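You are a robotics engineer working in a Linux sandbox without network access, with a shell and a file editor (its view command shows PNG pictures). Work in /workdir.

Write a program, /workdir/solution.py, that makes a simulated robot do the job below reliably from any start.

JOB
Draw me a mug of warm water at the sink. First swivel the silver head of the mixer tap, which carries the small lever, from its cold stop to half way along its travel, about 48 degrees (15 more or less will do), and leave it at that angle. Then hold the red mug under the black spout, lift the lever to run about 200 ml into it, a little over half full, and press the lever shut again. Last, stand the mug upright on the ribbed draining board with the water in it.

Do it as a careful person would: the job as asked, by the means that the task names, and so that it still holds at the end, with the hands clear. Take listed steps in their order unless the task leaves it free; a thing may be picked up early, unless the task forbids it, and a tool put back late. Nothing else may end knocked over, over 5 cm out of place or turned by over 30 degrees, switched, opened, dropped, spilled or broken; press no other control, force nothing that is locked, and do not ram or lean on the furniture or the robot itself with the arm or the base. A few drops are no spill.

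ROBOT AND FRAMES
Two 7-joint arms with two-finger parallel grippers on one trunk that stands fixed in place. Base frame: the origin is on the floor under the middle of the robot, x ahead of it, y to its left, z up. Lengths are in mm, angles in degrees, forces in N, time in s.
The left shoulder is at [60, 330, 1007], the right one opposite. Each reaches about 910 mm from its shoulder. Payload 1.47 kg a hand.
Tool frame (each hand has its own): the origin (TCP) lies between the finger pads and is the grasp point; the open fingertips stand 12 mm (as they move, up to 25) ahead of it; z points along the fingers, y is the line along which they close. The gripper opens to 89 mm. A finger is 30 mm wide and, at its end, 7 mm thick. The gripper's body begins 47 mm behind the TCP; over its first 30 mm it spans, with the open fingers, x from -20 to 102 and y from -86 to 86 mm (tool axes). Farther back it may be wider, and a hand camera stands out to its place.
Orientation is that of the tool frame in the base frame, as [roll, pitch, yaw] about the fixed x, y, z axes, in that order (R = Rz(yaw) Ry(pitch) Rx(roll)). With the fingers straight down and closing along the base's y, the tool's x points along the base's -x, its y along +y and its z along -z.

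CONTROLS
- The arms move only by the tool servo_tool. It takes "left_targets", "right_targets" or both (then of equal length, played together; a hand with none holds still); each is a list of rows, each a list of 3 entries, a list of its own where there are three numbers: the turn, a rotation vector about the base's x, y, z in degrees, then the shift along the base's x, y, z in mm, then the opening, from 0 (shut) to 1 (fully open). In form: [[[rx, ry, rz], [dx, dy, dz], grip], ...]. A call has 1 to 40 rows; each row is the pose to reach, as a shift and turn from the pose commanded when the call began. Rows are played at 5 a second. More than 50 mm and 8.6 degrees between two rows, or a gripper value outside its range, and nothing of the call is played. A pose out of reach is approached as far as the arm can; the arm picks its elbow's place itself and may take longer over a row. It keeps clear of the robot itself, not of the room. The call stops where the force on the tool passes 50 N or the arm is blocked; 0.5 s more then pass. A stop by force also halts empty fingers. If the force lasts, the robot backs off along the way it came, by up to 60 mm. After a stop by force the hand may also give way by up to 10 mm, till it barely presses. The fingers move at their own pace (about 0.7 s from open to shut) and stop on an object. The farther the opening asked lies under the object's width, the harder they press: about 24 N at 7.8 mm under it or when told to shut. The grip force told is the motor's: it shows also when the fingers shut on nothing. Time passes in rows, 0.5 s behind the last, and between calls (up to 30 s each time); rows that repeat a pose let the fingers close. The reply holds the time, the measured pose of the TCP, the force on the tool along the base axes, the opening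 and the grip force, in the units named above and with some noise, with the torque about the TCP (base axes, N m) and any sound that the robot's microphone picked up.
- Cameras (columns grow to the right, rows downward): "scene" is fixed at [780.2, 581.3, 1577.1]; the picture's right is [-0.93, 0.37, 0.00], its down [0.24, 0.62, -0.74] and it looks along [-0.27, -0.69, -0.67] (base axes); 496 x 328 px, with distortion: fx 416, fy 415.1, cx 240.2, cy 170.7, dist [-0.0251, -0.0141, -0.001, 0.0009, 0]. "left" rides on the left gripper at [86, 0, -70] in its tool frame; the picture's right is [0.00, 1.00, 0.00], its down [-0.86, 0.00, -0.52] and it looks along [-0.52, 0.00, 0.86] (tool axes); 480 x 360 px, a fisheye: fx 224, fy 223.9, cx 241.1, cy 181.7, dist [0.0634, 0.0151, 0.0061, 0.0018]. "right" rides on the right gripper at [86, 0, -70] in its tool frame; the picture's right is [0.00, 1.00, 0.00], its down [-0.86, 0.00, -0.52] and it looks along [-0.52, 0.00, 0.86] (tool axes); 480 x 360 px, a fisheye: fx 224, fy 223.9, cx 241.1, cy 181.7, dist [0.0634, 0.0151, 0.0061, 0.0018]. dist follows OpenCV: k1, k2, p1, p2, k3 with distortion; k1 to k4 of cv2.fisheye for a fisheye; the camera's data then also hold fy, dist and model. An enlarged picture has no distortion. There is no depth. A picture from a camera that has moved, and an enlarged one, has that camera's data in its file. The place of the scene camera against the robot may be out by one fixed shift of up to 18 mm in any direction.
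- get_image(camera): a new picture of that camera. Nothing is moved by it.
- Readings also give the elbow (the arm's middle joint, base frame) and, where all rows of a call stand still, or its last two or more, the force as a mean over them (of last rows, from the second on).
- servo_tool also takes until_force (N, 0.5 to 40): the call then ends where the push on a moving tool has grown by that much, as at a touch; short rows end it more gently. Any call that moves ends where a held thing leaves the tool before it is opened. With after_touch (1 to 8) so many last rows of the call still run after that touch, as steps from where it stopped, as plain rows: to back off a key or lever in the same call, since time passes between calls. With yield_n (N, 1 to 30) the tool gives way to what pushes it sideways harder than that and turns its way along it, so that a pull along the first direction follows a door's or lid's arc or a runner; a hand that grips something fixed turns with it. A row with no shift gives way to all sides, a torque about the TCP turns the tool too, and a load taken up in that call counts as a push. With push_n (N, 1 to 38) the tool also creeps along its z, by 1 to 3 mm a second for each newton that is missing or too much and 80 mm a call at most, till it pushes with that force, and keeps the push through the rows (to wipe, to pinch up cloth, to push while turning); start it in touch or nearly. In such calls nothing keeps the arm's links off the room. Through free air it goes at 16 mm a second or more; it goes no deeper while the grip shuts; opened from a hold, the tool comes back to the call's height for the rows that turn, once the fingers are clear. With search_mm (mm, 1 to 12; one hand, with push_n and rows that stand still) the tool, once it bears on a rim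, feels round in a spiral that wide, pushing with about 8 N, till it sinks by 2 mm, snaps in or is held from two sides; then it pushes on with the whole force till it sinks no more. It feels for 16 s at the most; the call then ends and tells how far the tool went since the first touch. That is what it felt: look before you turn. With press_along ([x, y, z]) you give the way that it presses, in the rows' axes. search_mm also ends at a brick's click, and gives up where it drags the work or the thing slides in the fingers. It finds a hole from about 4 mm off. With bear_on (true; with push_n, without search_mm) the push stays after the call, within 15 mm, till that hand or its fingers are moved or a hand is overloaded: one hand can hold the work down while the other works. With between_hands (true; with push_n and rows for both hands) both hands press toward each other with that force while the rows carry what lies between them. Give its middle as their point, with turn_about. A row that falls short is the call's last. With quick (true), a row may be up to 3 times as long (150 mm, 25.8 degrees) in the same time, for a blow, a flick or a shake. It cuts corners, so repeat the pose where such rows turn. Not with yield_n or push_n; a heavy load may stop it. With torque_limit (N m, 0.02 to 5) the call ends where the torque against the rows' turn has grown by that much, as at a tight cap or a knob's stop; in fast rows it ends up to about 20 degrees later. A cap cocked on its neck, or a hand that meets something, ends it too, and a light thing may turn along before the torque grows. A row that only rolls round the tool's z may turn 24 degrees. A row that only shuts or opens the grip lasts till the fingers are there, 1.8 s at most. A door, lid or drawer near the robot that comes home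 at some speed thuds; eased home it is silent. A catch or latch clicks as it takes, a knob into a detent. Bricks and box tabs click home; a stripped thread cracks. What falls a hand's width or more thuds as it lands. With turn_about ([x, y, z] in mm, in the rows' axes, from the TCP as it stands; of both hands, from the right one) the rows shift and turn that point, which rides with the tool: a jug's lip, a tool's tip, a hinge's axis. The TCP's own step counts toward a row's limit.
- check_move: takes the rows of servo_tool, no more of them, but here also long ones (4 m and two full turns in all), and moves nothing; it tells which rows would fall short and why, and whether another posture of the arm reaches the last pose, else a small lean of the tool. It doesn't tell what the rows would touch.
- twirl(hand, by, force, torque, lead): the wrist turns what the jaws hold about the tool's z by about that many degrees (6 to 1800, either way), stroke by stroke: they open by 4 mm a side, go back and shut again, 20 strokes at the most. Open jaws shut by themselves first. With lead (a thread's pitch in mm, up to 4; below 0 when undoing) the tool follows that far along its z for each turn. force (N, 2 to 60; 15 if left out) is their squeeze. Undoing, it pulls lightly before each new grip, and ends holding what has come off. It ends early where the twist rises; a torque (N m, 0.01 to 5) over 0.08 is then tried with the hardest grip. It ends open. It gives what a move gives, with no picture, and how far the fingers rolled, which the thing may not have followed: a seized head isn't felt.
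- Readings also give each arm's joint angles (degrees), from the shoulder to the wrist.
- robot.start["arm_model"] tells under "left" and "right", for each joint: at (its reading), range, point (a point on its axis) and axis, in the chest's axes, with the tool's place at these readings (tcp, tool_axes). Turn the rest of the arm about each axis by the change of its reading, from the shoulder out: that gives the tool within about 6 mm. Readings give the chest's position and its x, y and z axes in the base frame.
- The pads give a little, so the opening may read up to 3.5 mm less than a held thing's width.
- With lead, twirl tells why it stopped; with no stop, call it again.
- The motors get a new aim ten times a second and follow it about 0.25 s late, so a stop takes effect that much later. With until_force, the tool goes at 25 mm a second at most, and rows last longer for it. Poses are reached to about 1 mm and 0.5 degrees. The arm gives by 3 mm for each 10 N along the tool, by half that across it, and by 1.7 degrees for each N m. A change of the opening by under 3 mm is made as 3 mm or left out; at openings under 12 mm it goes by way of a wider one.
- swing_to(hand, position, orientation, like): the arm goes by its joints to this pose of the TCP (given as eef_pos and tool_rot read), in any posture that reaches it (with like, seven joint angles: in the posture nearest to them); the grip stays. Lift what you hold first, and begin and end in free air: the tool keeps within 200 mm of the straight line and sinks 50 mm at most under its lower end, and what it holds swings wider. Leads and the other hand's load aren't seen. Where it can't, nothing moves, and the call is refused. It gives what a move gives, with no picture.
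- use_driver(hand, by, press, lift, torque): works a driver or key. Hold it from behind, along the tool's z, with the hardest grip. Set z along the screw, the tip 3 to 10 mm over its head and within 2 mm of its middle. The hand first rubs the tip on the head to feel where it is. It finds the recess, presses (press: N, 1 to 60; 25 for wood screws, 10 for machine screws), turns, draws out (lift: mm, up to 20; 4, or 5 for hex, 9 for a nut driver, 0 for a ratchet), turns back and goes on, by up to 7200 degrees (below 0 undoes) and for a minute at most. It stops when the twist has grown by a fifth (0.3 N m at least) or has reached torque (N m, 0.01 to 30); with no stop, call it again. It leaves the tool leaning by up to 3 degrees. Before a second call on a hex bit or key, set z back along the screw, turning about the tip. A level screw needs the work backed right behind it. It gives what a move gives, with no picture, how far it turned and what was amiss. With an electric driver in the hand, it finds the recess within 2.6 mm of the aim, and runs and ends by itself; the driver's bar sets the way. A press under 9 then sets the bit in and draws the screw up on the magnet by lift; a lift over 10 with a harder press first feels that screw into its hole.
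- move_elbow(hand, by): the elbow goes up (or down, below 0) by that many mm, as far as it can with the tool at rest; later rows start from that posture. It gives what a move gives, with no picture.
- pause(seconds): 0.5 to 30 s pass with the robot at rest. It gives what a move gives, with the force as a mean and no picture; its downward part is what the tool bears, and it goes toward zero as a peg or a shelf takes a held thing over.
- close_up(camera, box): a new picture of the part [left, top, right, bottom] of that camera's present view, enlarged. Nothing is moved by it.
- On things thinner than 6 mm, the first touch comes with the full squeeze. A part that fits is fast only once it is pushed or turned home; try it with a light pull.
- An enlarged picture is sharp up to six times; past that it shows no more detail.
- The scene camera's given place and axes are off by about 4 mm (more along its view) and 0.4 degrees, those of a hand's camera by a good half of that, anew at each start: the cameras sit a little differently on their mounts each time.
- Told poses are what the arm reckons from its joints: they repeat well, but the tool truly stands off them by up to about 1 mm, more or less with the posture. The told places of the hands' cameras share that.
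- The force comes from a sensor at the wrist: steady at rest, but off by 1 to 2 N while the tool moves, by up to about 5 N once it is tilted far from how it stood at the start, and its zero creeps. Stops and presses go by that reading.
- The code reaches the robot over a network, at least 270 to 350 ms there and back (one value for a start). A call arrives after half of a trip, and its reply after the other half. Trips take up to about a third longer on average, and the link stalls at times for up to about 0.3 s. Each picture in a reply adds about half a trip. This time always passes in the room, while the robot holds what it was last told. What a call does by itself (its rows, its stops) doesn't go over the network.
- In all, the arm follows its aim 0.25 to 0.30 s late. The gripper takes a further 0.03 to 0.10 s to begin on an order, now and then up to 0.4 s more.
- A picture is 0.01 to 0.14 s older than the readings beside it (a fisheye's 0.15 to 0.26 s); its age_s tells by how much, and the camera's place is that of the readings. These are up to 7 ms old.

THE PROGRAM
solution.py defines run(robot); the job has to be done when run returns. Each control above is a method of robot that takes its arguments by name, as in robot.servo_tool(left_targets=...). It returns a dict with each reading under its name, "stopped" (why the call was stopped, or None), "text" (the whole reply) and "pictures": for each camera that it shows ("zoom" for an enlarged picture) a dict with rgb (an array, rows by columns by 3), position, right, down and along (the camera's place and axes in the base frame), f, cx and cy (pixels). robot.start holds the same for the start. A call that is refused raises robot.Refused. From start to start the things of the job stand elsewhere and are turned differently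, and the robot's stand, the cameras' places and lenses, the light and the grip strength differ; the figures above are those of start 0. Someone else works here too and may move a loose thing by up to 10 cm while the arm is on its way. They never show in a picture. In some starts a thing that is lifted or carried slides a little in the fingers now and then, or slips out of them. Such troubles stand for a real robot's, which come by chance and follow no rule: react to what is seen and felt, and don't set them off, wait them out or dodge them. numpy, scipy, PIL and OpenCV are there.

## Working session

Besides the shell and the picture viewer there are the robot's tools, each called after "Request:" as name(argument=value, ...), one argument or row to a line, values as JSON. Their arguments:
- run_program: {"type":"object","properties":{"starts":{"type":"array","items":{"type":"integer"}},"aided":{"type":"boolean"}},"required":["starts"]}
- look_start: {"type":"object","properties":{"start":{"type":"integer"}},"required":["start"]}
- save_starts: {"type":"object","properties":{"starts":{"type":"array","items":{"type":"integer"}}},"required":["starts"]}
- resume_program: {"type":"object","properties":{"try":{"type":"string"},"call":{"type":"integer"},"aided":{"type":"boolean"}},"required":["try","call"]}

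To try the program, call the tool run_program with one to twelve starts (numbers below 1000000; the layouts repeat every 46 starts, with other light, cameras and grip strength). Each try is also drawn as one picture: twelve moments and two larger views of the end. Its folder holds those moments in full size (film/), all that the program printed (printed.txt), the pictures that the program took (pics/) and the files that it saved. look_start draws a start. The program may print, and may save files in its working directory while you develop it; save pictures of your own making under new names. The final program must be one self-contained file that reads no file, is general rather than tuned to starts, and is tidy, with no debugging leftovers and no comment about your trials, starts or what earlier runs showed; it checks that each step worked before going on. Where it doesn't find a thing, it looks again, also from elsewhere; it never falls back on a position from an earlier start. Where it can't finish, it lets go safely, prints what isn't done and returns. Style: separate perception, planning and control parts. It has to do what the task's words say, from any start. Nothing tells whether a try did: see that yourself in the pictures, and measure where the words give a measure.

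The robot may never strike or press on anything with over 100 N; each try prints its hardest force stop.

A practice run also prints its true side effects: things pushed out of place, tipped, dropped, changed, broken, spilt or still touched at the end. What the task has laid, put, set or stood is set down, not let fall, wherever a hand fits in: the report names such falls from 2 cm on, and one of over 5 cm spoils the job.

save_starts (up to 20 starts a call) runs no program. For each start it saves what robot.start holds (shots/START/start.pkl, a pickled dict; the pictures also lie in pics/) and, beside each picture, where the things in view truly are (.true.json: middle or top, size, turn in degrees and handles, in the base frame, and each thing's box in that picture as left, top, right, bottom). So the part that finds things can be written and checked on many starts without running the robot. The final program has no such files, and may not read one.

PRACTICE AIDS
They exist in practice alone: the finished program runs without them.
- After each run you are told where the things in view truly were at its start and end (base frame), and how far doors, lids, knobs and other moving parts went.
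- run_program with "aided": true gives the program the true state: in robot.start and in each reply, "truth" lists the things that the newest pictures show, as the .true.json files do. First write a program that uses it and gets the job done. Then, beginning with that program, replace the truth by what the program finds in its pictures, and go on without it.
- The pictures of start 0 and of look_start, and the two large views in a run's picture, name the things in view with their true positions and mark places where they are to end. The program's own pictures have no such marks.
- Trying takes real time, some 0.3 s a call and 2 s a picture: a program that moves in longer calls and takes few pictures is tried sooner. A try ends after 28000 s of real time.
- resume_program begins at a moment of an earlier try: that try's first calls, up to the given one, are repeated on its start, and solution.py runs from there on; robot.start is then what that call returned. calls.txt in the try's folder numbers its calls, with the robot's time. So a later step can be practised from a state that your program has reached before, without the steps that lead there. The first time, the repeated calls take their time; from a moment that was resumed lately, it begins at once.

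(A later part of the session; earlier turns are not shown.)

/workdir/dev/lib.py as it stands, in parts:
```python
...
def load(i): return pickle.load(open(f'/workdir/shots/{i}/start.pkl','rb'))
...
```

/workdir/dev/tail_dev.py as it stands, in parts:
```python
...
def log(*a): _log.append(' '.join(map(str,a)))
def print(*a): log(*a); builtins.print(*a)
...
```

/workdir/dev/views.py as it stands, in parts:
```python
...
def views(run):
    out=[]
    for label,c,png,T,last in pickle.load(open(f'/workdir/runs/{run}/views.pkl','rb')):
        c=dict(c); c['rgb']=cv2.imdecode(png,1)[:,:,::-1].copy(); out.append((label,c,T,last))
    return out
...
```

```bash
cd /workdir; cat dev/src/d_plan.py dev/src/e_control.py
```

```text
# ======================================================================================
# Planning
# ======================================================================================

WARM = 48.0                 # the head's angle from its cold stop
WATER = 200.0               # ml
CARRYING_LIFT = 45.0        # takes the mug's foot over the sponge
SHOULDERS = {"left": np.array([60.0, 330.0, 0.0]), "right": np.array([60.0, -330.0, 0.0])}


def station(position, azimuth, dip, posture):
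    """A pose in free air, with the joint angles in which the arm is to take it."""
    return Pose(np.array(position, float), tool_axes(azimuth, dip)), posture


RIGHT_REST = station((370, -290, 1300), 8, 90, (8, -14, 0, 73, 0, 121, 0))
LEFT_REST = station((480, 500, 1250), 20, 60, (-20, -22, 0, 103, 0, 68, 0))
TAP_LOOKOUTS = (
    (station((540, 300, 1250), -25, 28, (29, -36, -24, 130, 15, 26, -34)),
     station((500, 100, 1230), 0, 20, (16, -30, 15, 130, -60, 28, 75))),
    (station((470, 200, 1340), -15, 15, (14, -45, 3, 135, -1, 15, 3)),
     station((500, 0, 1300), -10, 30, (33, -15, 10, 105, -40, 44, 52))))


def bearing(side, point):
    """The azimuth of a point from a shoulder."""
    return azimuth_of(point - SHOULDERS[side])


def reach(side, point):
    return level_distance(point, SHOULDERS[side])


def beside_tap(tap):
    """Over the board, clear of the spout, with a slanting view of the head."""
    return station(tap.at(-190.0, 150.0, 145.0), tap.yaw + 8.0, 27, (2, -8, 28, 122, -78, 34, 100))


def way_to_head(tap):
    """From beside the tap to just before the head, passing the nozzle at a distance."""
    axes = tool_axes(tap.yaw, 27)
    return Pose(tap.at(-140.0, 55.0, 95.0), axes), Pose(tap.at(-75.0, 12.0, 32.0), axes)


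def head_swivel(tap, angle):
    """The grip on the head, and then the poses that take it from this angle to warm.

    The fingers start rolled a little toward cold, which keeps the hand off the spout all along.
    """
    roll = np.clip(angle - 18.0, -18.0, 30.0)
    level = Pose(tap.head, tool_axes(tap.yaw, 27)).backed(19.0)
    return [level.turned(tap.head_axis, roll + share * (WARM + 0.5 - angle), tap.head)
            for share in np.linspace(0.0, 1.0, 9)]


def lever_grip(tap, head_angle, lift):
    """The fingers point the same way at any lift; they only roll to keep flat on the lever."""
    lever = tap.lever_direction(head_angle, lift)
    along = tool_axes(tap.yaw - 5.0, 25)[:, 2]
    closing = unit(np.cross(along, lever))
    axes = np.column_stack([np.cross(closing, along), closing, along])
    return Pose(tap.lever_pivot + 64.0 * lever, axes).backed(12.0)


def board_lookouts(tap):
    for back, left, up in ((-390.0, 185.0, 254.0), (-370.0, 60.0, 330.0), (-340.0, 290.0, 290.0)):
        position = tap.at(back, left, up)
        swing = -bearing("left", position)
        yield station(position, tap.yaw, 75, (swing, -10, 0, 100, 0, 80, swing))


def standing_places(tap):
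    """Spots on the ribs of the draining board, those that suit the right arm first."""
    spots = [(back, left) for back in (-340.0, -365.0) for left in np.arange(120.0, 256.0, 15.0)]

    def awkwardness(spot):
        return abs(reach("right", tap.at(*spot, 0.0)) - 620.0) + abs(spot[0] + 340.0)

    return [tap.at(*spot, tap.WORKTOP) for spot in sorted(spots, key=awkwardness)]


def suits_side_grip(mug, slack=0.0):
    """The right hand needs the mug at arm's length, with the handle pointing away from it."""
    swing = bearing("right", mug.rim)
    return (abs(reach("right", mug.rim) - 625.0) < 90.0 + 2.0 * slack and abs(swing - 50.0) < 15.0 + slack
            and abs(wrap(mug.handle - swing)) < 30.0 + 2.0 * slack)


def top_grip_azimuth(mug, twist):
    """For a grip from above that misses the handle and leaves the wrist room for this twist."""
    def strain(option):
        offset, half_turn = option
        roll = wrap(mug.handle + half_turn + offset - bearing("left", mug.rim))
        return max(abs(roll), abs(roll + twist)) + 0.5 * abs(offset)

    options = [(offset, half_turn) for offset in (-30, -15, 0, 15, 30) for half_turn in (0, 180)]
    return mug.handle + sum(min(options, key=strain))


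def top_grip(rim, azimuth):
    return Pose(rim - 22.0 * UP, tool_axes(azimuth, 90))


def side_grip(rim):
    return Pose(rim - 33.0 * UP, tool_axes(bearing("right", rim), 22)).backed(7.0)


def side_stations(rim):
    """The two stations by which the right arm unfolds from its rest to just above the mug."""
    swing = bearing("right", rim)
    above = side_grip(rim).backed(60.0).shifted(93.0 * UP)
    return (station(SHOULDERS["right"] + 500.0 * heading(swing) + 1200.0 * UP, swing, 70,
                    (swing, -8, 0, 94, 0, 74, 0)),
            (above, (swing, -5, 0, 150, 0, -34, 0)))


def carrying(rim, hold):
    """The right hand's pose that has the mug's rim at this point; hold is the rim in tool axes."""
    axes = tool_axes(bearing("right", rim), 22)
    return Pose(rim - axes @ hold, axes)


def way_to_spout(tap):
    """Places of the rim: high over the bowl's edge, lowered beside the outlet, and under it."""
    ahead = heading(bearing("right", tap.outlet))
    under = tap.outlet - 20.0 * UP - 7.0 * ahead
    beside = under - 12.0 * ahead + 85.0 * np.cross(UP, ahead)
    return at_height(beside, tap.rim_level + CARRYING_LIFT), beside, under


# ======================================================================================
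# Control
# ======================================================================================

class Failed(Exception):
    """A step of the job hasn't worked."""


class Hand:
    """One arm, with its gripper and its camera."""
    FULL_GAP = 89.0
    ROW_TIME = 0.2
    MM_PER_DEGREE = 5.8     # so that a step that is short enough also turns little enough

    def __init__(self, robot, side):
        self.robot, self.side = robot, side
        self.reply = robot.start
        self.aim = self.pose
        self.opening = min(self.gap, self.FULL_GAP)
        self.mount_error = None

    def call(self, control, **arguments):
        try:
            return getattr(self.robot, control)(**arguments)
        except self.robot.Refused as refusal:
            raise Failed(f"the {self.side} arm's {control} was refused: {refusal}") from None

    @property
    def pose(self):
        axes = Rotation.from_euler("xyz", self.reply[f"{self.side}_tool_rot"], degrees=True).as_matrix()
        return Pose(np.array(self.reply[f"{self.side}_eef_pos"], float), axes)

    @property
    def gap(self):
        return self.reply[f"{self.side}_finger_gap"]

    def check_arrival(self):
        off = np.linalg.norm(self.pose.position - self.aim.position)
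        askew = np.linalg.norm(turn_between(self.pose.axes, self.aim.axes))
        if self.reply["stopped"] or off > 10.0 or askew > 6.0:
            self.aim = self.pose
            raise Failed(f"the {self.side} hand didn't get there ({self.reply['stopped'] or 'it fell short'})")

    def swing(self, pose, posture):
        orientation = Rotation.from_matrix(pose.axes).as_euler("xyz", degrees=True)
        self.reply = self.call("swing_to", hand=self.side, position=pose.position.tolist(),
                               orientation=orientation.tolist(), like=[float(joint) for joint in posture])
        self.aim = pose
        self.check_arrival()

    def play(self, poses, openings, **options):
        """One row for each pose. Tells whether the rows were stopped."""
        rows = [[turn_between(self.aim.axes, pose.axes).tolist(), (pose.position - self.aim.position).tolist(),
                 float(opening) / self.FULL_GAP] for pose, opening in zip(poses, openings)]
        self.reply = self.call("servo_tool", **{f"{self.side}_targets": rows}, **options)
        self.aim = self.pose if self.reply["stopped"] else poses[-1]
        return bool(self.reply["stopped"])

    def steps_along(self, poses, step):
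        """Poses at most a step apart through these poses, easing in and out."""
        corners = [self.aim, *poses]
        lengths = [max(np.linalg.norm(after.position - before.position), 1e-3,
                       self.MM_PER_DEGREE * np.linalg.norm(turn_between(before.axes, after.axes)))
                   for before, after in zip(corners, corners[1:])]
        count = int(np.ceil(sum(lengths) / step)) + 2
        pace = np.minimum(np.minimum(np.arange(1, count + 1), np.arange(count, 0, -1)), 3)
        progress = np.interp(np.cumsum(pace) / pace.sum() * sum(lengths),
                             np.r_[0.0, np.cumsum(lengths)], np.arange(len(corners)))
        legs = np.minimum(progress.astype(int), len(poses) - 1)
        return [corners[leg].toward(corners[leg + 1], done - leg) for leg, done in zip(legs, progress)]

    def move(self, *poses, step=45.0, opening=None, delay=0.0):
        self.opening = self.opening if opening is None else opening
        steps = [self.aim] * round(delay / self.ROW_TIME) + self.steps_along(poses, step)
        for first in range(0, len(steps), 40):
            self.play(steps[first:first + 40], [self.opening] * 40)
            self.check_arrival()

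    def feel_toward(self, pose, force, step=5.0):
        """Moves slowly, and tells whether it met something on the way."""
        count = int(np.clip(np.ceil(np.linalg.norm(pose.position - self.aim.position) / step), 1, 40))
        steps = [self.aim.toward(pose, (index + 1) / count) for index in range(count)]
        touched = self.play(steps, [self.opening] * count, until_force=force)
        if not touched:
            self.check_arrival()
        return touched

    def grip(self, *openings):
        """Takes the fingers through these openings, and gives the gap that they end at."""
        self.opening = openings[-1]
        if self.play([self.aim] * len(openings), openings):
            self.play([self.aim], [self.opening])
        return self.gap

    def weigh(self, seconds=0.5):
        """The downward force on the tool, up to an offset that holds while the tool is at rest."""
        self.reply = self.call("pause", seconds=seconds)
        return -self.reply[f"{self.side}_mean force"][2]

    def view_of(self, picture):
        return View(picture, self.pose, np.zeros(3) if self.mount_error is None else self.mount_error)

    def look(self):
        """A picture. The first that shows the open fingers well also sets the camera's true place."""
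        picture = self.call("get_image", camera=self.side)["pictures"][self.side]
        if self.mount_error is None and self.gap > self.FULL_GAP - 0.6:
            self.mount_error = measure_mount_error(self.view_of(picture))
        return self.view_of(picture)

    def enlarge(self, view, point, radius):
        """A close-up of what lies within this radius of a point in the present view."""
        half = view.focal[0] * np.arctan2(radius, np.linalg.norm(point - view.position))
        half = np.clip(half, 30.0, view.size.min() / 2)
        middle = np.clip(view.project(point), half, view.size - half)
        box = [int(edge) for edge in (*(middle - half), *(middle + half))]
        return self.view_of(self.call("close_up", camera=self.side, box=box)["pictures"]["zoom"])
```

```bash
cd /workdir; cat dev/src/f_job.py; cat dev/src/tail_dev.py dev/tail_dev.py 2>/dev/null
```

```text
# ======================================================================================
# The job
# ======================================================================================

class Job:
    NEWTONS_PER_ML = 0.00981
    SHUTTING_LAG = 1.65     # seconds of flow between the last weighing and the shut tap

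    def __init__(self, robot):
        self.left, self.right = Hand(robot, "left"), Hand(robot, "right")
        self.tap = None
        self.head_angle = None
        self.place = None       # the free spot of the board where the mug is to stand
        self.hold = None        # the mug's rim in the right hand's axes, while that hand has it
        self.dropped = False
        self.unloaded = self.mug_weight = None
        self.water = 0.0
        self.head_set = self.mug_stood = False

    @property
    def mug_filled(self):
        return self.water > WATER - 30.0

    def left_undone(self):
        steps = (("swivel the head to warm", self.head_set), ("run the water into the mug", self.mug_filled),
                 ("stand the full mug on the draining board", self.mug_stood))
        return [step for step, done in steps if not done]

    def do(self):
        self.right.swing(*RIGHT_REST)
        self.find_tap()
        self.set_head()
        for _ in range(10):
            mug = self.survey_board()
            try:
                if suits_side_grip(mug):
                    self.serve_mug(mug)
                    return
                self.present_mug(mug)
            except Failed as failure:
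                print(f"Trying again: {failure}.")
        raise Failed("too many tries with the mug")

    # ---- the head of the tap

    def find_tap(self):
        """Finds the tap from afar, then measures it from close by. Ends before its head."""
        left, views = self.left, []
        for lookouts in TAP_LOOKOUTS:
            for lookout in lookouts:
                left.swing(*lookout)
                views.append(left.look())
            tap = search_tap(views)
            if tap:
                break
        else:
            raise Failed("the tap wasn't found")
        left.move(beside_tap(tap)[0], opening=left.FULL_GAP)
        whole = left.look()
        close = left.enlarge(whole, tap.at(10.0, -10.0, 45.0), 75.0)
        yaws = [yaw for yaw in (rib_yaw(view, tap) for view in (whole, *views)) if yaw is not None]
        if not yaws:
            raise Failed("the ribs of the draining board weren't found")
        tap = replace(tap, yaw=yaws[0])
        left.move(*way_to_head(tap), opening=64.0)
        views += [whole, close, left.look()]
        if left.mount_error is not None:
            for view in views:
                view.correct(left.mount_error)
        self.tap = refine_tap(views, tap, (5.0, 3.0, 2.0))
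        if self.tap is None:
            raise Failed("the tap looks different from close by")
        angle = head_angle(close, self.tap)
        self.head_angle = angle if angle is not None and angle > 10.0 else 0.0

    def read_head(self):
        """Draws back from the head and looks at its lever, if need be from more places than one."""
        left, tap = self.left, self.tap
        passing, _ = way_to_head(tap)
        beside, _ = beside_tap(tap)
        for way in ((passing, beside), (passing,), (beside, beside.shifted(60.0 * heading(tap.yaw + 90.0)))):
            left.move(*way)
            angle = head_angle(left.enlarge(left.look(), tap.at(-9.0, 0.0, 45.0), 75.0), tap)
            if angle is not None:
                if way[-1] is not beside:
                    left.move(beside)
                return angle
        raise Failed("the tap's lever can't be made out")

    def swivel_head(self):
        """Grips the head, turns it to warm and lets go. Begins and ends before the head."""
        left, tap = self.left, self.tap
        grip, *swivel = head_swivel(tap, self.head_angle)
        left.move(grip.backed(30.0), step=30.0)
        try:
            if left.feel_toward(grip, 8.0):
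                raise Failed("the fingers met something on their way to the head")
            gap = left.grip(*(tap.HEAD_WIDTH + np.array([10.0, 6.5, 3.0, -0.5, -4.0, -10.0])))
            if abs(gap - tap.HEAD_WIDTH) > 4.0:
                raise Failed("the fingers missed the head")
            left.move(*swivel, step=25.0)
        except Failed as failure:
            print(f"Looking again: {failure}.")
        left.grip(62.0)
        left.move(left.aim.backed(33.0), way_to_head(tap)[1], step=35.0)

    def set_head(self):
        for _ in range(4):
            self.swivel_head()
            self.head_angle = self.read_head()
            print(f"The head stands {self.head_angle:.0f} degrees from its cold stop.")
            if abs(self.head_angle - WARM) < 7.0:
                self.head_set = True
                return
            self.left.move(*way_to_head(self.tap), opening=64.0)
        raise Failed("the head didn't come to stand at warm")

    # ---- finding and gripping the mug

    def spot_mug(self, hand, view=None):
        """The upright mug as this hand's camera sees it from where it is, or None."""
        view = view or hand.look()
        patch = red_patch(view, self.tap)
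        if patch is None:
            return None
        close = hand.enlarge(view, patch, 115.0)
        mug = search_mug(close, patch, self.tap.worktop)
        if mug is None or abs(mug.rim[2] - self.tap.rim_level) > 15.0:
            return None
        return replace(mug, rim=at_height(mug.rim, self.tap.rim_level), handle=handle_azimuth(close, mug))

    def survey_board(self):
        """Finds the mug and a free spot for it, from above."""
        for lookout in board_lookouts(self.tap):
            self.left.swing(*lookout)
            view = self.left.look()
            mug = self.spot_mug(self.left, view)
            free = [place for place in standing_places(self.tap) if is_free(view, place, 70.0)]
            if mug and mug.handle is not None and free:
                self.place = free[0]
                return mug
        raise Failed("no upright mug, or no free spot for it, was found")

    def grip_mug(self, hand, mug, grip_at, distance):
        """Brings the open fingers round the mug, from this far off, and shuts them. Gives its rim."""
        hand.move(grip_at(mug.rim).backed(distance), opening=hand.FULL_GAP)
        seen = self.spot_mug(hand)
        if seen is None or level_distance(seen.rim, mug.rim) > 15.0:
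            raise Failed("the mug has moved")
        grip = grip_at(seen.rim)
        hand.move(grip.backed(distance - 12.0))
        if hand.feel_toward(grip, 5.0):
            raise Failed("the fingers met something on their way to the mug")
        between = refine_mug(hand.look(), seen)
        if between is None or level_distance(between.rim, seen.rim) > 6.0:
            raise Failed("the mug isn't between the fingers")
        self.unloaded = hand.weigh()
        hand.grip(0.0)
        if not self.has_mug(hand):
            raise Failed("the fingers missed the mug")
        return between.rim

    @staticmethod
    def has_mug(hand):
        return hand.opening == 0.0 and 60.0 < hand.gap < 2 * Mug.RADIUS + 5.0

    def present_mug(self, mug):
        """The left hand stands the mug on the free spot, with its handle away from the right arm."""
        left = self.left
        goal = self.place + Mug.HEIGHT * UP
        twist = wrap(bearing("right", goal) - mug.handle)
        azimuth = top_grip_azimuth(mug, twist)
        start, end = top_grip(mug.rim, azimuth), top_grip(goal, azimuth + twist)
        lift = 14.0 * UP
        try:
            rim = self.grip_mug(left, mug, lambda rim: top_grip(rim, azimuth), 67.0)
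            left.move(left.aim.shifted(lift), step=8.0)
            lifted = refine_mug(left.look(), Mug(rim + lift, UP))
            if lifted is None or lifted.rim[2] < rim[2] + 7.0:
                raise Failed("the mug slid in the fingers")
            left.move(*(Pose(start.toward(end, share).position + lift, tool_axes(azimuth + share * twist, 90))
                        for share in np.linspace(0.0, 1.0, 5)[1:]), step=40.0)
        finally:
            if self.has_mug(left):
                left.feel_toward(left.aim.shifted(-lift - 8.0 * UP), 4.0, step=3.0)
            left.grip(left.FULL_GAP)
            left.move(left.aim.raised_to(self.tap.rim_level + 60.0), step=25.0)

    # ---- carrying the mug

    def serve_mug(self, mug):
        """The right hand takes the mug, holds it under the spout and stands it on the board."""
        self.left.swing(*LEFT_REST)
        for pose, posture in side_stations(mug.rim):
            self.right.swing(pose, posture)
        spot = mug.rim
        try:
            self.take_mug()
            spot = self.place
            if not self.mug_filled:
                self.fill_mug()
        finally:
            self.carry_back(spot)
            self.set_mug_down()
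            mug = self.withdraw(spot)
        if mug is None or level_distance(mug.rim, self.place) > 35.0 or self.dropped:
            raise Failed("the mug didn't come to stand at its place")
        self.mug_stood = True

    @property
    def held_rim(self):
        pose = self.right.pose
        return pose.position + pose.axes @ self.hold

    def check_hold(self):
        """Sees how the mug sits in the right hand now, and tells whether it sits well."""
        right = self.right
        if not self.has_mug(right):
            self.hold, self.dropped = None, True
            raise Failed("the mug has left the fingers")
        mug = search_held_mug(right.look(), self.held_rim)
        if mug is None:
            return False
        above = mug.rim - right.pose.position
        self.hold = right.pose.axes.T @ above
        return above[2] > 12.0 and mug.lean < 8.0

    def carry(self, *rims):
        """Takes the mug's rim through these points. Tells whether the mug still sits well."""
        try:
            self.right.move(*(carrying(rim, self.hold) for rim in rims), step=24.0)
        except Failed:
            self.check_hold()
            return False
        return self.check_hold()

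    def take_mug(self):
        """Grips the mug from the side and lifts it. Its weight tells whether water has been lost."""
        right = self.right
        mug = self.spot_mug(right)
        if mug is None or mug.handle is None or not suits_side_grip(mug, slack=5.0):
            raise Failed("the mug has moved")
        rim = self.grip_mug(right, mug, side_grip, 70.0)
        self.hold, self.dropped = right.pose.axes.T @ (rim - right.pose.position), False
        if not self.carry(at_height(rim, self.tap.rim_level + CARRYING_LIFT)):
            raise Failed("the mug has slid in the fingers")
        weight = right.weigh() - self.unloaded
        if self.mug_weight is None:
            self.mug_weight = weight
        elif self.water > 0.0 and abs((weight - self.mug_weight) / self.NEWTONS_PER_ML - self.water) > 30.0:
            self.water = (weight - self.mug_weight) / self.NEWTONS_PER_ML

    def fill_mug(self):
        high, beside, under = way_to_spout(self.tap)
        if not (self.carry(high, beside) and self.carry(under)):
            raise Failed("the mug has slid in the fingers")
        self.draw_water()

    def carry_back(self, spot):
        """Takes the mug, as long as it is in the hand, to above this spot."""
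        high, beside, _ = way_to_spout(self.tap)
        with suppress(Failed):
            for _ in range(5):
                if self.hold is None or level_distance(self.held_rim, spot) < 20.0:
                    return
                if level_distance(self.held_rim, self.tap.outlet) < 70.0:
                    self.carry(beside)
                else:
                    self.carry(at_height(self.held_rim, high[2]), at_height(spot, high[2]))

    def set_mug_down(self):
        """Lowers the mug, if it is in the hand, till it stands, and opens the fingers."""
        right = self.right
        if self.hold is not None:
            for depth in (10.0, 160.0):
                goal = at_height(self.held_rim, self.tap.rim_level - depth)
                if right.feel_toward(carrying(goal, self.hold), 4.0, step=3.5):
                    break
            self.hold, self.dropped = None, not self.has_mug(right)
        right.grip(right.FULL_GAP)

    def withdraw(self, spot):
        """Takes the empty right hand to its rest. Gives the mug as it was seen on the way."""
        right = self.right
        midway, (above, _) = side_stations(at_height(spot, self.tap.rim_level))
        if right.aim.position[2] < above.position[2] - 10.0:
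            clear = right.aim.backed(70.0)
            right.move(clear, clear.raised_to(above.position[2]), step=25.0)
        right.move(above)
        mug = self.spot_mug(right)
        right.swing(*midway)
        right.swing(*RIGHT_REST)
        return mug

    # ---- the water

    def work_lever(self, lift, delay=0.0):
        self.left.move(lever_grip(self.tap, self.head_angle, lift), step=20.0, delay=delay)

    def weigh_water(self, empty, seconds=0.5):
        self.water = (self.right.weigh(seconds) - empty) / self.NEWTONS_PER_ML
        return self.right.reply["time"], self.water

    def run_water(self, empty):
        """Lifts the lever and weighs the water. Gives the seconds left before it must be shut."""
        for lift in (12.0, 14.5, 17.0, 19.5, 22.0):
            self.work_lever(lift)
            readings = [self.weigh_water(empty)]
            while self.has_mug(self.right) and self.water < WATER:
                readings.append(self.weigh_water(empty))
                flow = np.polyfit(*np.transpose(readings[-4:]), 1)[0]
                if flow < 8.0:
                    break
                time_left = (WATER - self.water) / flow - self.SHUTTING_LAG
                if time_left < 2.0:
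                    return max(time_left, 0.0)
            if not self.has_mug(self.right) or self.water >= WATER:
                return 0.0
        raise Failed("no water reaches the mug")

    def shut_lever(self, empty, delay):
        """Presses the lever home, and makes sure that the water has stopped."""
        for lift in (-5.0, -6.0, -7.5):
            with suppress(Failed):
                self.work_lever(lift, delay)
                _, first = self.weigh_water(empty, 1.0)
                if self.weigh_water(empty, 1.0)[1] < first + 8.0:
                    return
            delay = 0.0
        raise Failed("the tap still runs")

    def draw_water(self):
        """The left hand works the lever, while the right holds the mug under the spout."""
        left, right, tap = self.left, self.right, self.tap
        beside, posture = beside_tap(tap)
        passing = way_to_head(tap)[0].shifted(25.0 * UP)
        grip = lever_grip(tap, self.head_angle, 0.0)
        before = grip.backed(45.0).shifted(6.0 * heading(tap.yaw + 90.0))
        left.swing(beside, posture)
        try:
            left.move(passing, before, opening=36.0)
            if left.feel_toward(grip, 8.0) or not 5.0 < left.grip(0.0) < 15.0:
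                raise Failed("the fingers missed the lever")
            empty = right.weigh(1.0) - self.water * self.NEWTONS_PER_ML
            for _ in range(3):
                if self.mug_filled or not self.check_hold():
                    break
                delay = 0.0
                try:
                    delay = self.run_water(empty)
                finally:
                    self.shut_lever(empty, delay)
                print(f"The mug holds {self.water:.0f} ml.")
        finally:
            left.grip(36.0)
            left.move(before, passing, beside)
            left.swing(*LEFT_REST)
        if not self.mug_filled:
            raise Failed("the mug isn't full enough")


def run(robot):
    job = Job(robot)
    try:
        job.do()
    except Failed as failure:
        print(f"Stopped: {failure}. Not done: {'; '.join(job.left_undone())}.")

import pickle,traceback,builtins
_log=[]
def log(*a): _log.append(' '.join(map(str,a)))
def print(*a): log(*a); builtins.print(*a)
class Spy:
    def __init__(s,robot):
        s.r=robot; s.start=robot.start; s.Refused=robot.Refused; s.last=dict(robot.start); s.views=[]; s.n=0
        s.T={t['name']:t for t in robot.start.get('truth',[])}
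    def __getattr__(s,name):
        def f(**k):
            r=getattr(s.r,name)(**k); s.n+=1
            now={t['name']:t for t in r.get('truth',[])}; s.T.update(now)
            if 'left_eef_pos' in r and name not in('get_image','close_up'):
                s.last=r; hs=[h for h in('left','right') if h+'_targets' in k or k.get('hand')==h] or ['right']
                for h in hs: log('  #%d %s %s t%.1f'%(s.n,name[:5],h[0],r['time']),r[h+'_eef_pos'],'F',r.get(h+'_mean force',r[h+'_force']),'gap',r[h+'_finger_gap'],'q',np.round(r[h+'_joint angles']).astype(int).tolist(),(r['stopped'] or '')[:90],' '.join(l for l in r['text'].split('\n') if 'sound' in l.lower() or 'hear' in l.lower()))
            else:
                cam=k['camera'] if name=='get_image' else 'zoom'; c=dict(r['pictures'][cam]); rgb=c.pop('rgb')
                s.views.append(('%d%s'%(s.n,k['camera'][0]+('z' if cam=='zoom' else '')),c,cv2.imencode('.png',rgb[:,:,::-1])[1],dict(s.T),{a:b for a,b in s.last.items() if a not in('pictures','text','truth','arm_model')}))
                m=now.get('mug')
                if cam!='zoom': log('  #%d pic %s'%(s.n,cam),[now[n].get('now') for n in sorted(now) if n.startswith('tap')],m and ('mug',(np.array(m['centre'])-19*heading(float(m['yaw']))).round(0)[:2].tolist(),m['foot_top_z'],m['yaw'],m['tilt']))
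            return r
        return f
def _trace(cls,name,show):
    g=getattr(cls,name)
    def f(self,*a,**k):
        r=g(self,*a,**k); log('  '+name,show(self,r)); return r
    setattr(cls,name,f)
_trace(Job,'check_hold',lambda s,r:(r,s.hold))
_trace(Job,'spot_mug',lambda s,r:r and (r.rim,r.handle and round(r.handle)))
_trace(Job,'find_tap',lambda s,r:(s.tap.at(0,0,0),s.tap.yaw,s.head_angle,s.left.mount_error))
_trace(Job,'weigh_water',lambda s,r:round(r[1]))
_run=run
def run(robot):
    np.set_printoptions(suppress=True,precision=1); spy=Spy(robot)
    try: _run(spy)
    except Exception: print(traceback.format_exc())
    pickle.dump(spy.views,open('views.pkl','wb')); open('log.txt','w').write('\n'.join(_log)+'\n')
_trace(Job,'take_mug',lambda s,r:(s.mug_weight,s.water))
```

```bash
cd /workdir/runs; for s in 13 15 19 24 16; do echo "== $s"; grep -n -B3 -A1 'weigh_water\|holds' 015_start$s/log.txt | grep -v '^--' | cut -c1-170; done
```

```text
== 13
98-  check_hold (True, array([27.5, -0.3, -3.2]))
99-  #92 servo l t156.3 [679.2, -9.4, 994.1] F [7.3, -3.3, 0.1] gap 9.7 q [17, 23, 17, 102, -109, 29, 115]  
100-  #93 pause r t157.6 [538.9, -116.5, 930.5] F [0.45, -0.41, -3.02] gap 77.1 q [36, 16, -13, 154, -2, -58, 4]  
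101:  weigh_water 30
102-  #94 pause r t159.0 [539.0, -116.5, 930.4] F [0.41, -0.41, -3.21] gap 77.1 q [36, 16, -13, 154, -2, -58, 4]  
103:  weigh_water 49
104-  #95 pause r t160.3 [539.0, -116.5, 930.4] F [0.42, -0.42, -3.49] gap 77.1 q [36, 16, -13, 154, -2, -58, 4]  
105:  weigh_water 77
106-  #96 pause r t161.7 [539.0, -116.5, 930.3] F [0.4, -0.41, -3.75] gap 77.1 q [36, 16, -13, 154, -2, -58, 4]  
107:  weigh_water 104
108-  #97 pause r t163.1 [539.0, -116.5, 930.3] F [0.39, -0.36, -4.05] gap 77.1 q [36, 16, -13, 154, -2, -58, 4]  
109:  weigh_water 135
110-  #98 servo l t166.2 [688.5, -11.3, 994.6] F [-12.3, 3.1, 1.9] gap 9.7 q [17, 25, 17, 100, -107, 29, 113]  
111-  #99 pause r t168.1 [538.7, -116.6, 930.6] F [0.17, -0.5, -4.94] gap 77.1 q [36, 16, -13, 154, -2, -58, 4]  
112:  weigh_water 225
113-  #100 pause r t170.0 [538.7, -116.6, 930.6] F [0.17, -0.49, -4.96] gap 77.1 q [36, 16, -13, 154, -2, -58, 4]  
114:  weigh_water 227
115:The mug holds 227 ml.
116-  #101 servo l t171.7 [688.6, -11.5, 994.4] F [-0.31, -0.05, 0.19] gap 35.6 q [17, 25, 17, 100, -107, 29, 113]  
== 15
82-  check_hold (True, array([31.2,  0.3, -5.3]))
83-  #78 servo l t137.6 [777.8, -9.2, 994.1] F [8.6, -3.5, -1.3] gap 9.6 q [9, 41, 26, 79, -105, 30, 99]  
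84-  #79 pause r t139.0 [638.0, -116.3, 926.4] F [-0.39, 0.07, -3.22] gap 76.8 q [28, 26, -8, 135, -2, -49, 5]  
85:  weigh_water 24
86-  #80 pause r t140.4 [638.0, -116.3, 926.4] F [-0.39, 0.06, -3.48] gap 76.8 q [28, 26, -8, 135, -2, -49, 5]  
87:  weigh_water 51
88-  #81 pause r t141.7 [638.0, -116.3, 926.3] F [-0.41, 0.08, -3.78] gap 76.8 q [28, 26, -8, 135, -2, -49, 5]  
89:  weigh_water 82
90-  #82 pause r t143.1 [638.1, -116.3, 926.3] F [-0.42, 0.12, -4.04] gap 76.8 q [28, 26, -8, 135, -2, -49, 5]  
91:  weigh_water 108
92-  #83 pause r t144.5 [638.1, -116.3, 926.2] F [-0.42, 0.09, -4.32] gap 76.8 q [28, 26, -8, 135, -2, -49, 5]  
93:  weigh_water 137
94-  #84 servo l t147.4 [787.3, -11.1, 994.8] F [-12.6, 3.6, 0.4] gap 9.6 q [10, 43, 26, 76, -102, 30, 97]  
95-  #85 pause r t149.2 [637.6, -116.2, 926.6] F [-0.32, -0.01, -5.15] gap 76.8 q [28, 26, -8, 135, -2, -49, 5]  
96:  weigh_water 221
97-  #86 pause r t151.1 [637.6, -116.2, 926.6] F [-0.35, -0.01, -5.17] gap 76.8 q [28, 26, -8, 135, -2, -49, 5]  
98:  weigh_water 223
99:The mug holds 223 ml.
100-  #87 servo l t152.8 [787.5, -10.6, 994.7] F [1.21, -0.15, -0.71] gap 35.6 q [10, 43, 26, 76, -103, 29, 98]  
== 19
82-  check_hold (True, array([32.3,  0.1, -6.4]))
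83-  #78 servo l t126.7 [778.7, -9.3, 993.6] F [7.9, -3.1, -0.1] gap 9.6 q [7, 42, 29, 79, -106, 30, 99]  
84-  #79 pause r t128.1 [640.2, -115.8, 923.7] F [-0.74, -0.05, -1.97] gap 77.3 q [27, 27, -8, 135, -3, -50, 5]  
85:  weigh_water 28
86-  #80 pause r t129.4 [640.3, -115.8, 923.6] F [-0.73, -0.07, -2.25] gap 77.3 q [27, 27, -8, 135, -3, -50, 5]  
87:  weigh_water 56
88-  #81 pause r t130.8 [640.3, -115.8, 923.5] F [-0.7, -0.07, -2.53] gap 77.3 q [27, 27, -8, 135, -3, -50, 5]  
89:  weigh_water 85
90-  #82 pause r t132.1 [640.3, -115.8, 923.5] F [-0.71, -0.1, -2.79] gap 77.3 q [27, 27, -8, 135, -3, -50, 5]  
91:  weigh_water 111
92-  #83 pause r t133.4 [640.3, -115.8, 923.4] F [-0.71, -0.08, -3.06] gap 77.3 q [27, 27, -8, 135, -3, -50, 5]  
93:  weigh_water 139
94-  #84 servo l t136.3 [788.8, -11.2, 994.1] F [-12.3, 3.6, 0.9] gap 9.6 q [7, 44, 30, 76, -104, 31, 97]  
95-  #85 pause r t138.1 [639.9, -115.7, 923.7] F [-0.66, 0.06, -3.91] gap 77.3 q [27, 27, -8, 135, -3, -50, 5]  
96:  weigh_water 225
97-  #86 pause r t140.0 [639.9, -115.7, 923.7] F [-0.64, 0.03, -3.9] gap 77.3 q [27, 27, -8, 135, -3, -50, 5]  
98:  weigh_water 224
99:The mug holds 224 ml.
100-  #87 servo l t141.9 [789.0, -11.3, 994.0] F [-0.02, 0.43, -0.01] gap 35.5 q [7, 44, 29, 76, -105, 31, 97]  
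== 24
73-  check_hold (True, array([29.3,  0.1, -3.9]))
74-  #70 servo l t117.6 [778.2, -108.1, 996.6] F [6.8, -4.3, 0.1] gap 10.1 q [19, 54, 30, 61, -99, 39, 88]  
75-  #71 pause r t118.9 [638.1, -213.2, 931.0] F [0.31, -0.67, -3.83] gap 77.7 q [22, 23, -12, 141, -4, -51, 6]  
76:  weigh_water 31
77-  #72 pause r t120.2 [638.1, -213.2, 930.9] F [0.29, -0.65, -4.13] gap 77.7 q [22, 23, -12, 141, -4, -51, 6]  
78:  weigh_water 61
79-  #73 pause r t121.5 [638.1, -213.2, 930.9] F [0.3, -0.65, -4.41] gap 77.7 q [22, 23, -12, 141, -4, -51, 6]  
80:  weigh_water 90
81-  #74 pause r t122.9 [638.1, -213.2, 930.8] F [0.28, -0.67, -4.71] gap 77.7 q [22, 23, -12, 141, -4, -51, 6]  
82:  weigh_water 120
83-  #75 servo l t126.4 [788.8, -110.4, 997.2] F [-12.7, 4.4, 0.4] gap 10.1 q [20, 57, 30, 56, -97, 39, 85]  
84-  #76 pause r t128.2 [637.6, -212.9, 931.3] F [0.31, -0.55, -5.15] gap 77.7 q [22, 23, -12, 141, -4, -51, 6]  
85:  weigh_water 165
86-  #77 pause r t130.0 [637.6, -212.9, 931.3] F [0.32, -0.54, -5.15] gap 77.7 q [22, 23, -12, 141, -4, -51, 6]  
87:  weigh_water 165
88:The mug holds 165 ml.
89-  #78 pic right [48.8, -0.0, 0.0] ('mug', [644.0, -213.0], [864.0, 959.0], 14.0, 0)
90-  check_hold (True, array([29.3,  0. , -3.7]))
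91-  #79 servo l t132.4 [778.8, -108.2, 996.4] F [7.1, -3.9, 0.3] gap 10.1 q [20, 54, 30, 61, -98, 38, 88]  
92-  #80 pause r t133.7 [638.1, -213.1, 930.8] F [0.34, -0.57, -5.36] gap 77.7 q [22, 23, -12, 141, -4, -51, 6]  
93:  weigh_water 187
94-  #81 pause r t135.0 [638.1, -213.1, 930.7] F [0.32, -0.59, -5.62] gap 77.7 q [22, 23, -12, 141, -4, -51, 6]  
95:  weigh_water 213
96-  #82 servo l t136.5 [788.9, -110.5, 996.9] F [-14.2, 3.9, 0.4] gap 10.1 q [20, 57, 30, 56, -97, 39, 85]  
97-  #83 pause r t138.3 [637.7, -212.9, 931.1] F [0.33, -0.54, -5.86] gap 77.7 q [22, 23, -12, 141, -4, -51, 6]  
98:  weigh_water 238
99-  #84 pause r t140.1 [637.7, -212.9, 931.1] F [0.35, -0.55, -5.85] gap 77.7 q [22, 23, -12, 141, -4, -51, 6]  
100:  weigh_water 236
101:The mug holds 236 ml.
102-  #85 servo l t141.8 [789.0, -110.4, 996.7] F [-0.31, -0.13, -0.43] gap 35.7 q [20, 57, 30, 56, -97, 38, 86]  
== 16
73-  check_hold (True, array([31. , -0.2, -6.1]))
74-  #70 servo l t119.9 [727.0, -10.1, 995.9] F [7.4, -3.4, 0.1] gap 10.1 q [7, 32, 28, 92, -109, 31, 106]  
75-  #71 pause r t121.3 [588.2, -116.0, 927.7] F [-0.24, 0.41, -3.36] gap 76.9 q [32, 21, -12, 145, -2, -54, 5]  
76:  weigh_water 29
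77-  #72 pause r t122.7 [588.2, -116.0, 927.6] F [-0.25, 0.44, -3.63] gap 76.9 q [32, 21, -12, 145, -2, -54, 5]  
78:  weigh_water 56
79-  #73 pause r t124.0 [588.2, -116.0, 927.5] F [-0.26, 0.44, -3.9] gap 76.9 q [32, 21, -12, 145, -2, -54, 5]  
80:  weigh_water 84
81-  #74 pause r t125.4 [588.2, -116.0, 927.5] F [-0.26, 0.42, -4.17] gap 76.9 q [32, 21, -12, 145, -2, -54, 5]  
82:  weigh_water 111
83-  #75 pause r t126.7 [588.2, -116.0, 927.5] F [-0.25, 0.41, -4.42] gap 76.9 q [32, 21, -12, 145, -2, -54, 5]  
84:  weigh_water 137
85-  #76 servo l t129.8 [736.4, -11.4, 996.2] F [-13.1, 3.7, 2.2] gap 10.1 q [7, 34, 28, 89, -107, 31, 104]  
86-  #77 pause r t131.7 [587.8, -115.9, 927.7] F [-0.31, 0.38, -5.14] gap 76.9 q [32, 21, -12, 145, -2, -54, 5]  
87:  weigh_water 210
88-  #78 pause r t133.5 [587.8, -115.9, 927.7] F [-0.31, 0.38, -5.15] gap 76.9 q [32, 21, -12, 145, -2, -54, 5]  
89:  weigh_water 211
90:The mug holds 211 ml.
91-  #79 servo l t135.2 [736.5, -11.5, 996.0] F [-0.36, -0.01, 0.42] gap 35.7 q [8, 34, 28, 90, -107, 31, 104]  
```

```bash
cd /workdir/runs; cat > /workdir/dev/t_flow.py <<'EOF'
import re,sys,glob,numpy as np
for d in sorted(sum([glob.glob('/workdir/runs/%s_*'%r) for r in sys.argv[1:]],[])):
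    L=open(d+'/log.txt').read().split('\n'); ev=[]
    t=None
    for l in L:
        m=re.match(r'\s+#(\d+) (\w+) (\w) t([\d.]+)',l)
        if m: t=float(m[4]); ev.append([m[2]+m[3],t,None,l])
        m=re.match(r'\s+weigh_water (-?\d+)',l)
        if m: ev[-1][2]=float(m[1])
    idx=[i for i,e in enumerate(ev) if e[2] is not None]
    if not idx: continue
    i0=idx[0]; j=i0
    while ev[j][2] is not None: j+=1
    R=np.array([[e[1],e[2]] for e in ev[i0:j]])
    flow=np.polyfit(*R[-4:].T,1)[0]
    fin=ev[j+2][2]
    zero=R[0,0]-R[0,1]/flow
    print(d[-11:],'n',len(R),'flow %.1f'%flow,'last',R[-1,1],'shutcall %.1f'%(ev[j][1]-R[-1,0]),'final',ev[j+1][2],fin,'flowtime %.2f'%((fin-R[-1,1])/flow),'beyond call end %.2f'%((fin-R[-1,1])/flow-(ev[j][1]-R[-1,0])),'start vs open end %.2f'%(zero-ev[i0-1][1]), re.search(r'F \[.*?\]',ev[j][3])[0])
EOF
python /workdir/dev/t_flow.py 010 011 015; cd /workdir/dev; python - <<'EOF'
import pickle
v=pickle.load(open('/workdir/runs/015_start24/views.pkl','rb'))
for k,t in v[-1][3].items(): print(k,t)
EOF
```

```text
tap heat knob {'name': 'tap heat knob', 'centre': [797.0, -111.0, 926.0], 'handles': [[795.0, -111.0, 926.0]], 'moves': 'turns', 'axis': [-1.0, 0.0, 0.0], 'pivot': [808.0, -111.0, 926.0], 'now': 49.0, 'shut_open': [0.0, 95.0]}
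mug {'name': 'mug', 'centre': [481.0, 146.0, 907.0], 'size': [116.0, 78.0, 95.0], 'yaw': 51.0, 'tilt': 0, 'foot_top_z': [860.0, 955.0], 'handles': [[515.0, 187.0, 915.0]]}
draining board {'name': 'draining board', 'top': [465.0, 85.0, 860.0], 'size': [260.0, 170.0], 'yaw': -90.0}
tap spout {'name': 'tap spout', 'centre': [743.0, -164.0, 1106.0], 'handles': [[650.0, -212.0, 1020.0]], 'moves': 'turns', 'axis': [0.0, 0.0, 1.0], 'pivot': [843.0, -113.0, 970.0], 'now': 0.0, 'shut_open': [-100.0, 60.0]}
sponge {'name': 'sponge', 'centre': [633.0, 36.0, 880.0], 'corners': [[679.0, -15.0, 877.0], [676.0, 86.0, 877.0], [579.0, 79.0, 881.0], [583.0, -12.0, 874.0]], 'top_z': 893.0}
sponge cloth {'name': 'sponge cloth', 'centre': [631.0, 26.0, 865.0], 'corners': [[689.0, 113.0, 865.0], [575.0, 117.0, 862.0], [569.0, -62.0, 862.0], [683.0, -66.0, 866.0]], 'top_z': 877.0, 'own_corners': [[575.0, 117.0, 862.0], [569.0, -62.0, 862.0], [577.0, -61.0, 866.0], [583.0, 118.0, 866.0]], 'lies_open': 0.53}
small burner cap {'name': 'small burner cap', 'centre': [505.0, 399.0, 864.0], 'size': [58.0, 58.0, 5.0], 'yaw': -90.0, 'tilt': 0, 'foot_top_z': [862.0, 867.0]}
oven knob {'name': 'oven knob', 'centre': [337.0, 325.0, 790.0], 'handles': [[328.0, 325.0, 790.0]], 'moves': 'turns', 'axis': [1.0, 0.0, 0.0], 'pivot': [340.0, 325.0, 790.0], 'now': 0.0, 'shut_open': [0.0, 240.0]}
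pan support {'name': 'pan support', 'centre': [505.0, 709.0, 862.0], 'size': [191.0, 183.0, 28.0], 'yaw': -90.0, 'tilt': 0, 'foot_top_z': [848.0, 876.0]}
pot lid {'name': 'pot lid', 'centre': [760.0, 399.0, 995.0], 'size': [169.0, 169.0, 47.0], 'yaw': -90.0, 'tilt': 0, 'foot_top_z': [972.0, 1019.0], 'handles': [[760.0, 399.0, 1014.0]]}
belly pot {'name': 'belly pot', 'centre': [760.0, 399.0, 927.0], 'size': [251.0, 196.0, 102.0], 'yaw': -138.0, 'tilt': 0, 'foot_top_z': [876.0, 978.0], 'handles': [[848.0, 478.0, 966.0], [672.0, 320.0, 966.0]]}
glass cooker lid {'name': 'glass cooker lid', 'centre': [904.0, 549.0, 1171.0], 'handles': [[910.0, 554.0, 1445.0]], 'moves': 'turns', 'axis': [0.0, 1.0, 0.0], 'pivot': [904.0, 554.0, 890.0], 'now': 90.0, 'shut_open': [0.0, 91.0]}
tap lever {'name': 'tap lever', 'centre': [799.0, -112.0, 982.0], 'handles': [[799.0, -112.0, 990.0]], 'moves': 'turns', 'axis': [0.0, -1.0, -0.03], 'pivot': [799.0, -111.0, 926.0], 'now': -0.0, 'shut_open': [0.0, 30.0]}
fork {'name': 'fork', 'centre': [896.0, 28.0, 957.0], 'size': [172.0, 25.0, 13.0], 'yaw': -22.0, 'tilt': 66, 'foot_top_z': [875.0, 1039.0]}
tablespoon {'name': 'tablespoon', 'centre': [900.0, 69.0, 961.0], 'size': [182.0, 40.0, 13.0], 'yaw': 2.0, 'tilt': 64, 'foot_top_z': [875.0, 1047.0]}
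cutlery holder {'name': 'cutlery holder', 'centre': [891.0, 54.0, 927.0], 'size': [95.0, 64.0, 134.0], 'yaw': -93.0, 'tilt': 0, 'foot_top_z': [860.0, 994.0]}
dish spray trigger {'name': 'dish spray trigger', 'centre': [879.0, -250.0, 1027.0], 'handles': [[879.0, -247.0, 1020.0]], 'moves': 'turns', 'axis': [-1.0, 0.0, 0.0], 'pivot': [879.0, -257.0, 1047.0], 'now': -0.0, 'shut_open': [0.0, 20.0]}
dish spray bottle {'name': 'dish spray bottle', 'centre': [879.0, -281.0, 964.0], 'size': [102.0, 51.0, 212.0], 'yaw': -90.0, 'tilt': 0, 'foot_top_z': [858.0, 1070.0]}
hand soap pump {'name': 'hand soap pump', 'centre': [848.0, -423.0, 999.0], 'handles': [[849.0, -426.0, 1005.0]], 'moves': 'slides', 'axis': [0.0, 0.0, -1.0], 'now': -0.0, 'shut_open': [0.0, 11.0]}
hand soap bottle {'name': 'hand soap bottle', 'centre': [849.0, -426.0, 921.0], 'size': [54.0, 42.0, 130.0], 'yaw': -90.0, 'tilt': 0, 'foot_top_z': [856.0, 986.0]}
back right ring knob {'name': 'back right ring knob', 'centre': [337.0, 565.0, 790.0], 'handles': [[328.0, 565.0, 790.0]], 'moves': 'turns', 'axis': [-1.0, 0.0, 0.0], 'pivot': [340.0, 565.0, 790.0], 'now': 0.0, 'shut_open': [0.0, 160.0]}
large burner cap {'name': 'large burner cap', 'centre': [505.0, 709.0, 864.0], 'size': [98.0, 98.0, 5.0], 'yaw': -90.0, 'tilt': 0, 'foot_top_z': [862.0, 867.0]}
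medium burner cap {'name': 'medium burner cap', 'centre': [760.0, 399.0, 864.0], 'size': [78.0, 78.0, 5.0], 'yaw': -90.0, 'tilt': 0, 'foot_top_z': [862.0, 867.0]}Traceback (most recent call last):
  File "/workdir/dev/t_flow.py", line 3, in <module>
    L=open(d+'/log.txt').read().split('\n'); ev=[]
      ~~~~^^^^^^^^^^^^^^
FileNotFoundError: [Errno 2] No such file or directory: '/workdir/runs/010_start13/log.txt'
```

```bash
cd /workdir/runs; ls 015_start24 015_start24/film 015_start24/pics; cat 015_start24/printed.txt; sed -n 60,100p 015_start24/calls.txt | cut -c1-200
```

```text
015_start24:
calls.txt
film
film.png
log.txt
pics
printed.txt
solution.py
views.pkl

015_start24/film:
00_0s.png
01_14s.png
02_35s.png
03_48s.png
04_59s.png
05_71s.png
06_89s.png
07_100s.png
08_114s.png
09_128s.png
10_154s.png
11_171s.png

015_start24/pics:
000_left.json
000_left.png
000_right.json
000_right.png
000_scene.json
000_scene.png
004_left.json
004_left.png
006_left.json
006_left.png
009_left.json
009_left.png
010_zoom.json
010_zoom.png
012_left.json
012_left.png
023_left.json
023_left.png
024_zoom.json
024_zoom.png
026_left.json
026_left.png
027_zoom.json
027_zoom.png
031_left.json
031_left.png
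032_zoom.json
032_zoom.png
035_left.json
035_left.png
036_zoom.json
036_zoom.png
040_left.json
040_left.png
045_left.json
045_left.png
053_left.json
053_left.png
054_zoom.json
054_zoom.png
059_right.json
059_right.png
060_zoom.json
060_zoom.png
063_right.json
063_right.png
064_zoom.json
064_zoom.png
068_right.json
068_right.png
073_right.json
073_right.png
077_right.json
077_right.png
079_right.json
079_right.png
087_right.json
087_right.png
098_right.json
098_right.png
111_right.json
111_right.png
114_right.json
114_right.png
120_right.json
120_right.png
121_zoom.json
121_zoom.png
The head stands 49 degrees from its cold stop.
The mug holds 165 ml.
The mug holds 236 ml.
60 100.2 s servo_tool
61 100.5 s get_image
62 102.8 s servo_tool
63 103.1 s get_image
64 107.2 s swing_to
65 109.5 s servo_tool
66 112.3 s servo_tool
67 113.8 s servo_tool
68 115.6 s pause
69 115.9 s get_image
70 117.6 s servo_tool
71 118.9 s pause
72 120.2 s pause
73 121.5 s pause
74 122.9 s pause
75 126.4 s servo_tool
76 128.2 s pause
77 130.0 s pause
78 130.5 s get_image
79 132.4 s servo_tool
80 133.7 s pause
81 135.0 s pause
82 136.5 s servo_tool
83 138.3 s pause
84 140.1 s pause
85 141.8 s servo_tool
86 144.4 s servo_tool
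87 147.5 s swing_to
88 149.6 s servo_tool
89 149.9 s get_image
90 154.4 s servo_tool
91 154.7 s get_image
92 158.8 s servo_tool
93 160.1 s servo_tool
94 162.8 s servo_tool
95 164.2 s servo_tool
96 164.6 s get_image
97 165.1 s close_up
98 168.5 s swing_to
99 171.3 s swing_to
```

```bash
python /workdir/dev/t_flow.py 011 015
```

```text
/011_start1 n 5 flow 20.5 last 127.0 shutcall 3.0 final 189.0 185.0 flowtime 2.83 beyond call end -0.17 start vs open end 0.23 F [-12.9, 6.7, 1.5]
011_start10 n 4 flow 20.7 last 120.0 shutcall 3.6 final 194.0 193.0 flowtime 3.53 beyond call end -0.07 start vs open end -0.34 F [-15.2, 3.7, -3.4]
011_start11 n 6 flow 20.1 last 147.0 shutcall 2.3 final 192.0 192.0 flowtime 2.24 beyond call end -0.06 start vs open end 0.30 F [-13.5, 4.5, 1.5]
011_start12 n 5 flow 21.7 last 136.0 shutcall 2.5 final 187.0 190.0 flowtime 2.49 beyond call end -0.01 start vs open end 0.20 F [-13.0, 5.2, 1.7]
/011_start2 n 5 flow 21.7 last 141.0 shutcall 2.3 final 195.0 195.0 flowtime 2.49 beyond call end 0.19 start vs open end 0.33 F [-9.4, 1.7, -1.9]
/011_start3 n 5 flow 22.2 last 136.0 shutcall 2.4 final 191.0 191.0 flowtime 2.47 beyond call end 0.07 start vs open end 0.18 F [-10.1, 5.4, 0.4]
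/011_start4 n 5 flow 19.6 last 130.0 shutcall 3.1 final 194.0 197.0 flowtime 3.41 beyond call end 0.31 start vs open end -0.08 F [-12.1, 3.8, 1.3]
/011_start5 n 5 flow 22.8 last 145.0 shutcall 2.2 final 196.0 196.0 flowtime 2.24 beyond call end 0.04 start vs open end 0.20 F [-12.0, 1.1, 0.3]
/011_start6 n 4 flow 22.2 last 130.0 shutcall 2.8 final 204.0 207.0 flowtime 3.47 beyond call end 0.67 start vs open end -0.28 F [-17.9, 6.1, 1.1]
/011_start7 n 5 flow 19.1 last 126.0 shutcall 3.6 final 198.0 198.0 flowtime 3.78 beyond call end 0.18 start vs open end 0.25 F [-13.8, 6.0, 2.6]
/011_start8 n 5 flow 21.3 last 135.0 shutcall 2.7 final 190.0 191.0 flowtime 2.63 beyond call end -0.07 start vs open end 0.13 F [-14.4, 4.0, 1.5]
/011_start9 n 5 flow 22.2 last 138.0 shutcall 2.5 final 202.0 201.0 flowtime 2.84 beyond call end 0.34 start vs open end 0.08 F [-12.0, 5.1, 2.3]
015_start13 n 5 flow 20.8 last 135.0 shutcall 3.1 final 225.0 227.0 flowtime 4.42 beyond call end 1.32 start vs open end -0.14 F [-12.3, 3.1, 1.9]
015_start14 n 5 flow 22.8 last 143.0 shutcall 2.3 final 192.0 193.0 flowtime 2.20 beyond call end -0.10 start vs open end 0.30 F [-12.3, 3.9, 1.1]
015_start15 n 5 flow 20.7 last 137.0 shutcall 2.9 final 221.0 223.0 flowtime 4.15 beyond call end 1.25 start vs open end 0.24 F [-12.6, 3.6, 0.4]
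015_start16 n 5 flow 20.1 last 137.0 shutcall 3.1 final 210.0 211.0 flowtime 3.67 beyond call end 0.57 start vs open end -0.04 F [-13.1, 3.7, 2.2]
015_start17 n 4 flow 21.6 last 137.0 shutcall 2.8 final 203.0 202.0 flowtime 3.01 beyond call end 0.21 start vs open end -0.92 F [-17.3, 4.0, 1.3]
015_start18 n 5 flow 20.7 last 126.0 shutcall 3.2 final 201.0 203.0 flowtime 3.72 beyond call end 0.52 start vs open end 0.09 F [-6.8, 5.1, -2.2]
015_start19 n 5 flow 20.7 last 139.0 shutcall 2.9 final 225.0 224.0 flowtime 4.11 beyond call end 1.21 start vs open end 0.05 F [-12.3, 3.6, 0.9]
015_start20 n 4 flow 22.1 last 122.0 shutcall 3.3 final 201.0 197.0 flowtime 3.40 beyond call end 0.10 start vs open end -0.01 F [-10.9, 3.6, 1.3]
015_start21 n 5 flow 21.6 last 128.0 shutcall 3.0 final 192.0 193.0 flowtime 3.01 beyond call end 0.01 start vs open end 0.47 F [-12.7, 3.6, 1.2]
015_start23 n 5 flow 21.0 last 139.0 shutcall 2.6 final 208.0 207.0 flowtime 3.23 beyond call end 0.63 start vs open end -0.13 F [-16.0, 2.8, 1.9]
015_start24 n 4 flow 22.2 last 120.0 shutcall 3.5 final 165.0 165.0 flowtime 2.02 beyond call end -1.48 start vs open end -0.09 F [-12.7, 4.4, 0.4]
015_start25 n 6 flow 19.9 last 142.0 shutcall 2.7 final 207.0 203.0 flowtime 3.06 beyond call end 0.36 start vs open end 0.95 F [-11.7, 5.8, 2.5]
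```

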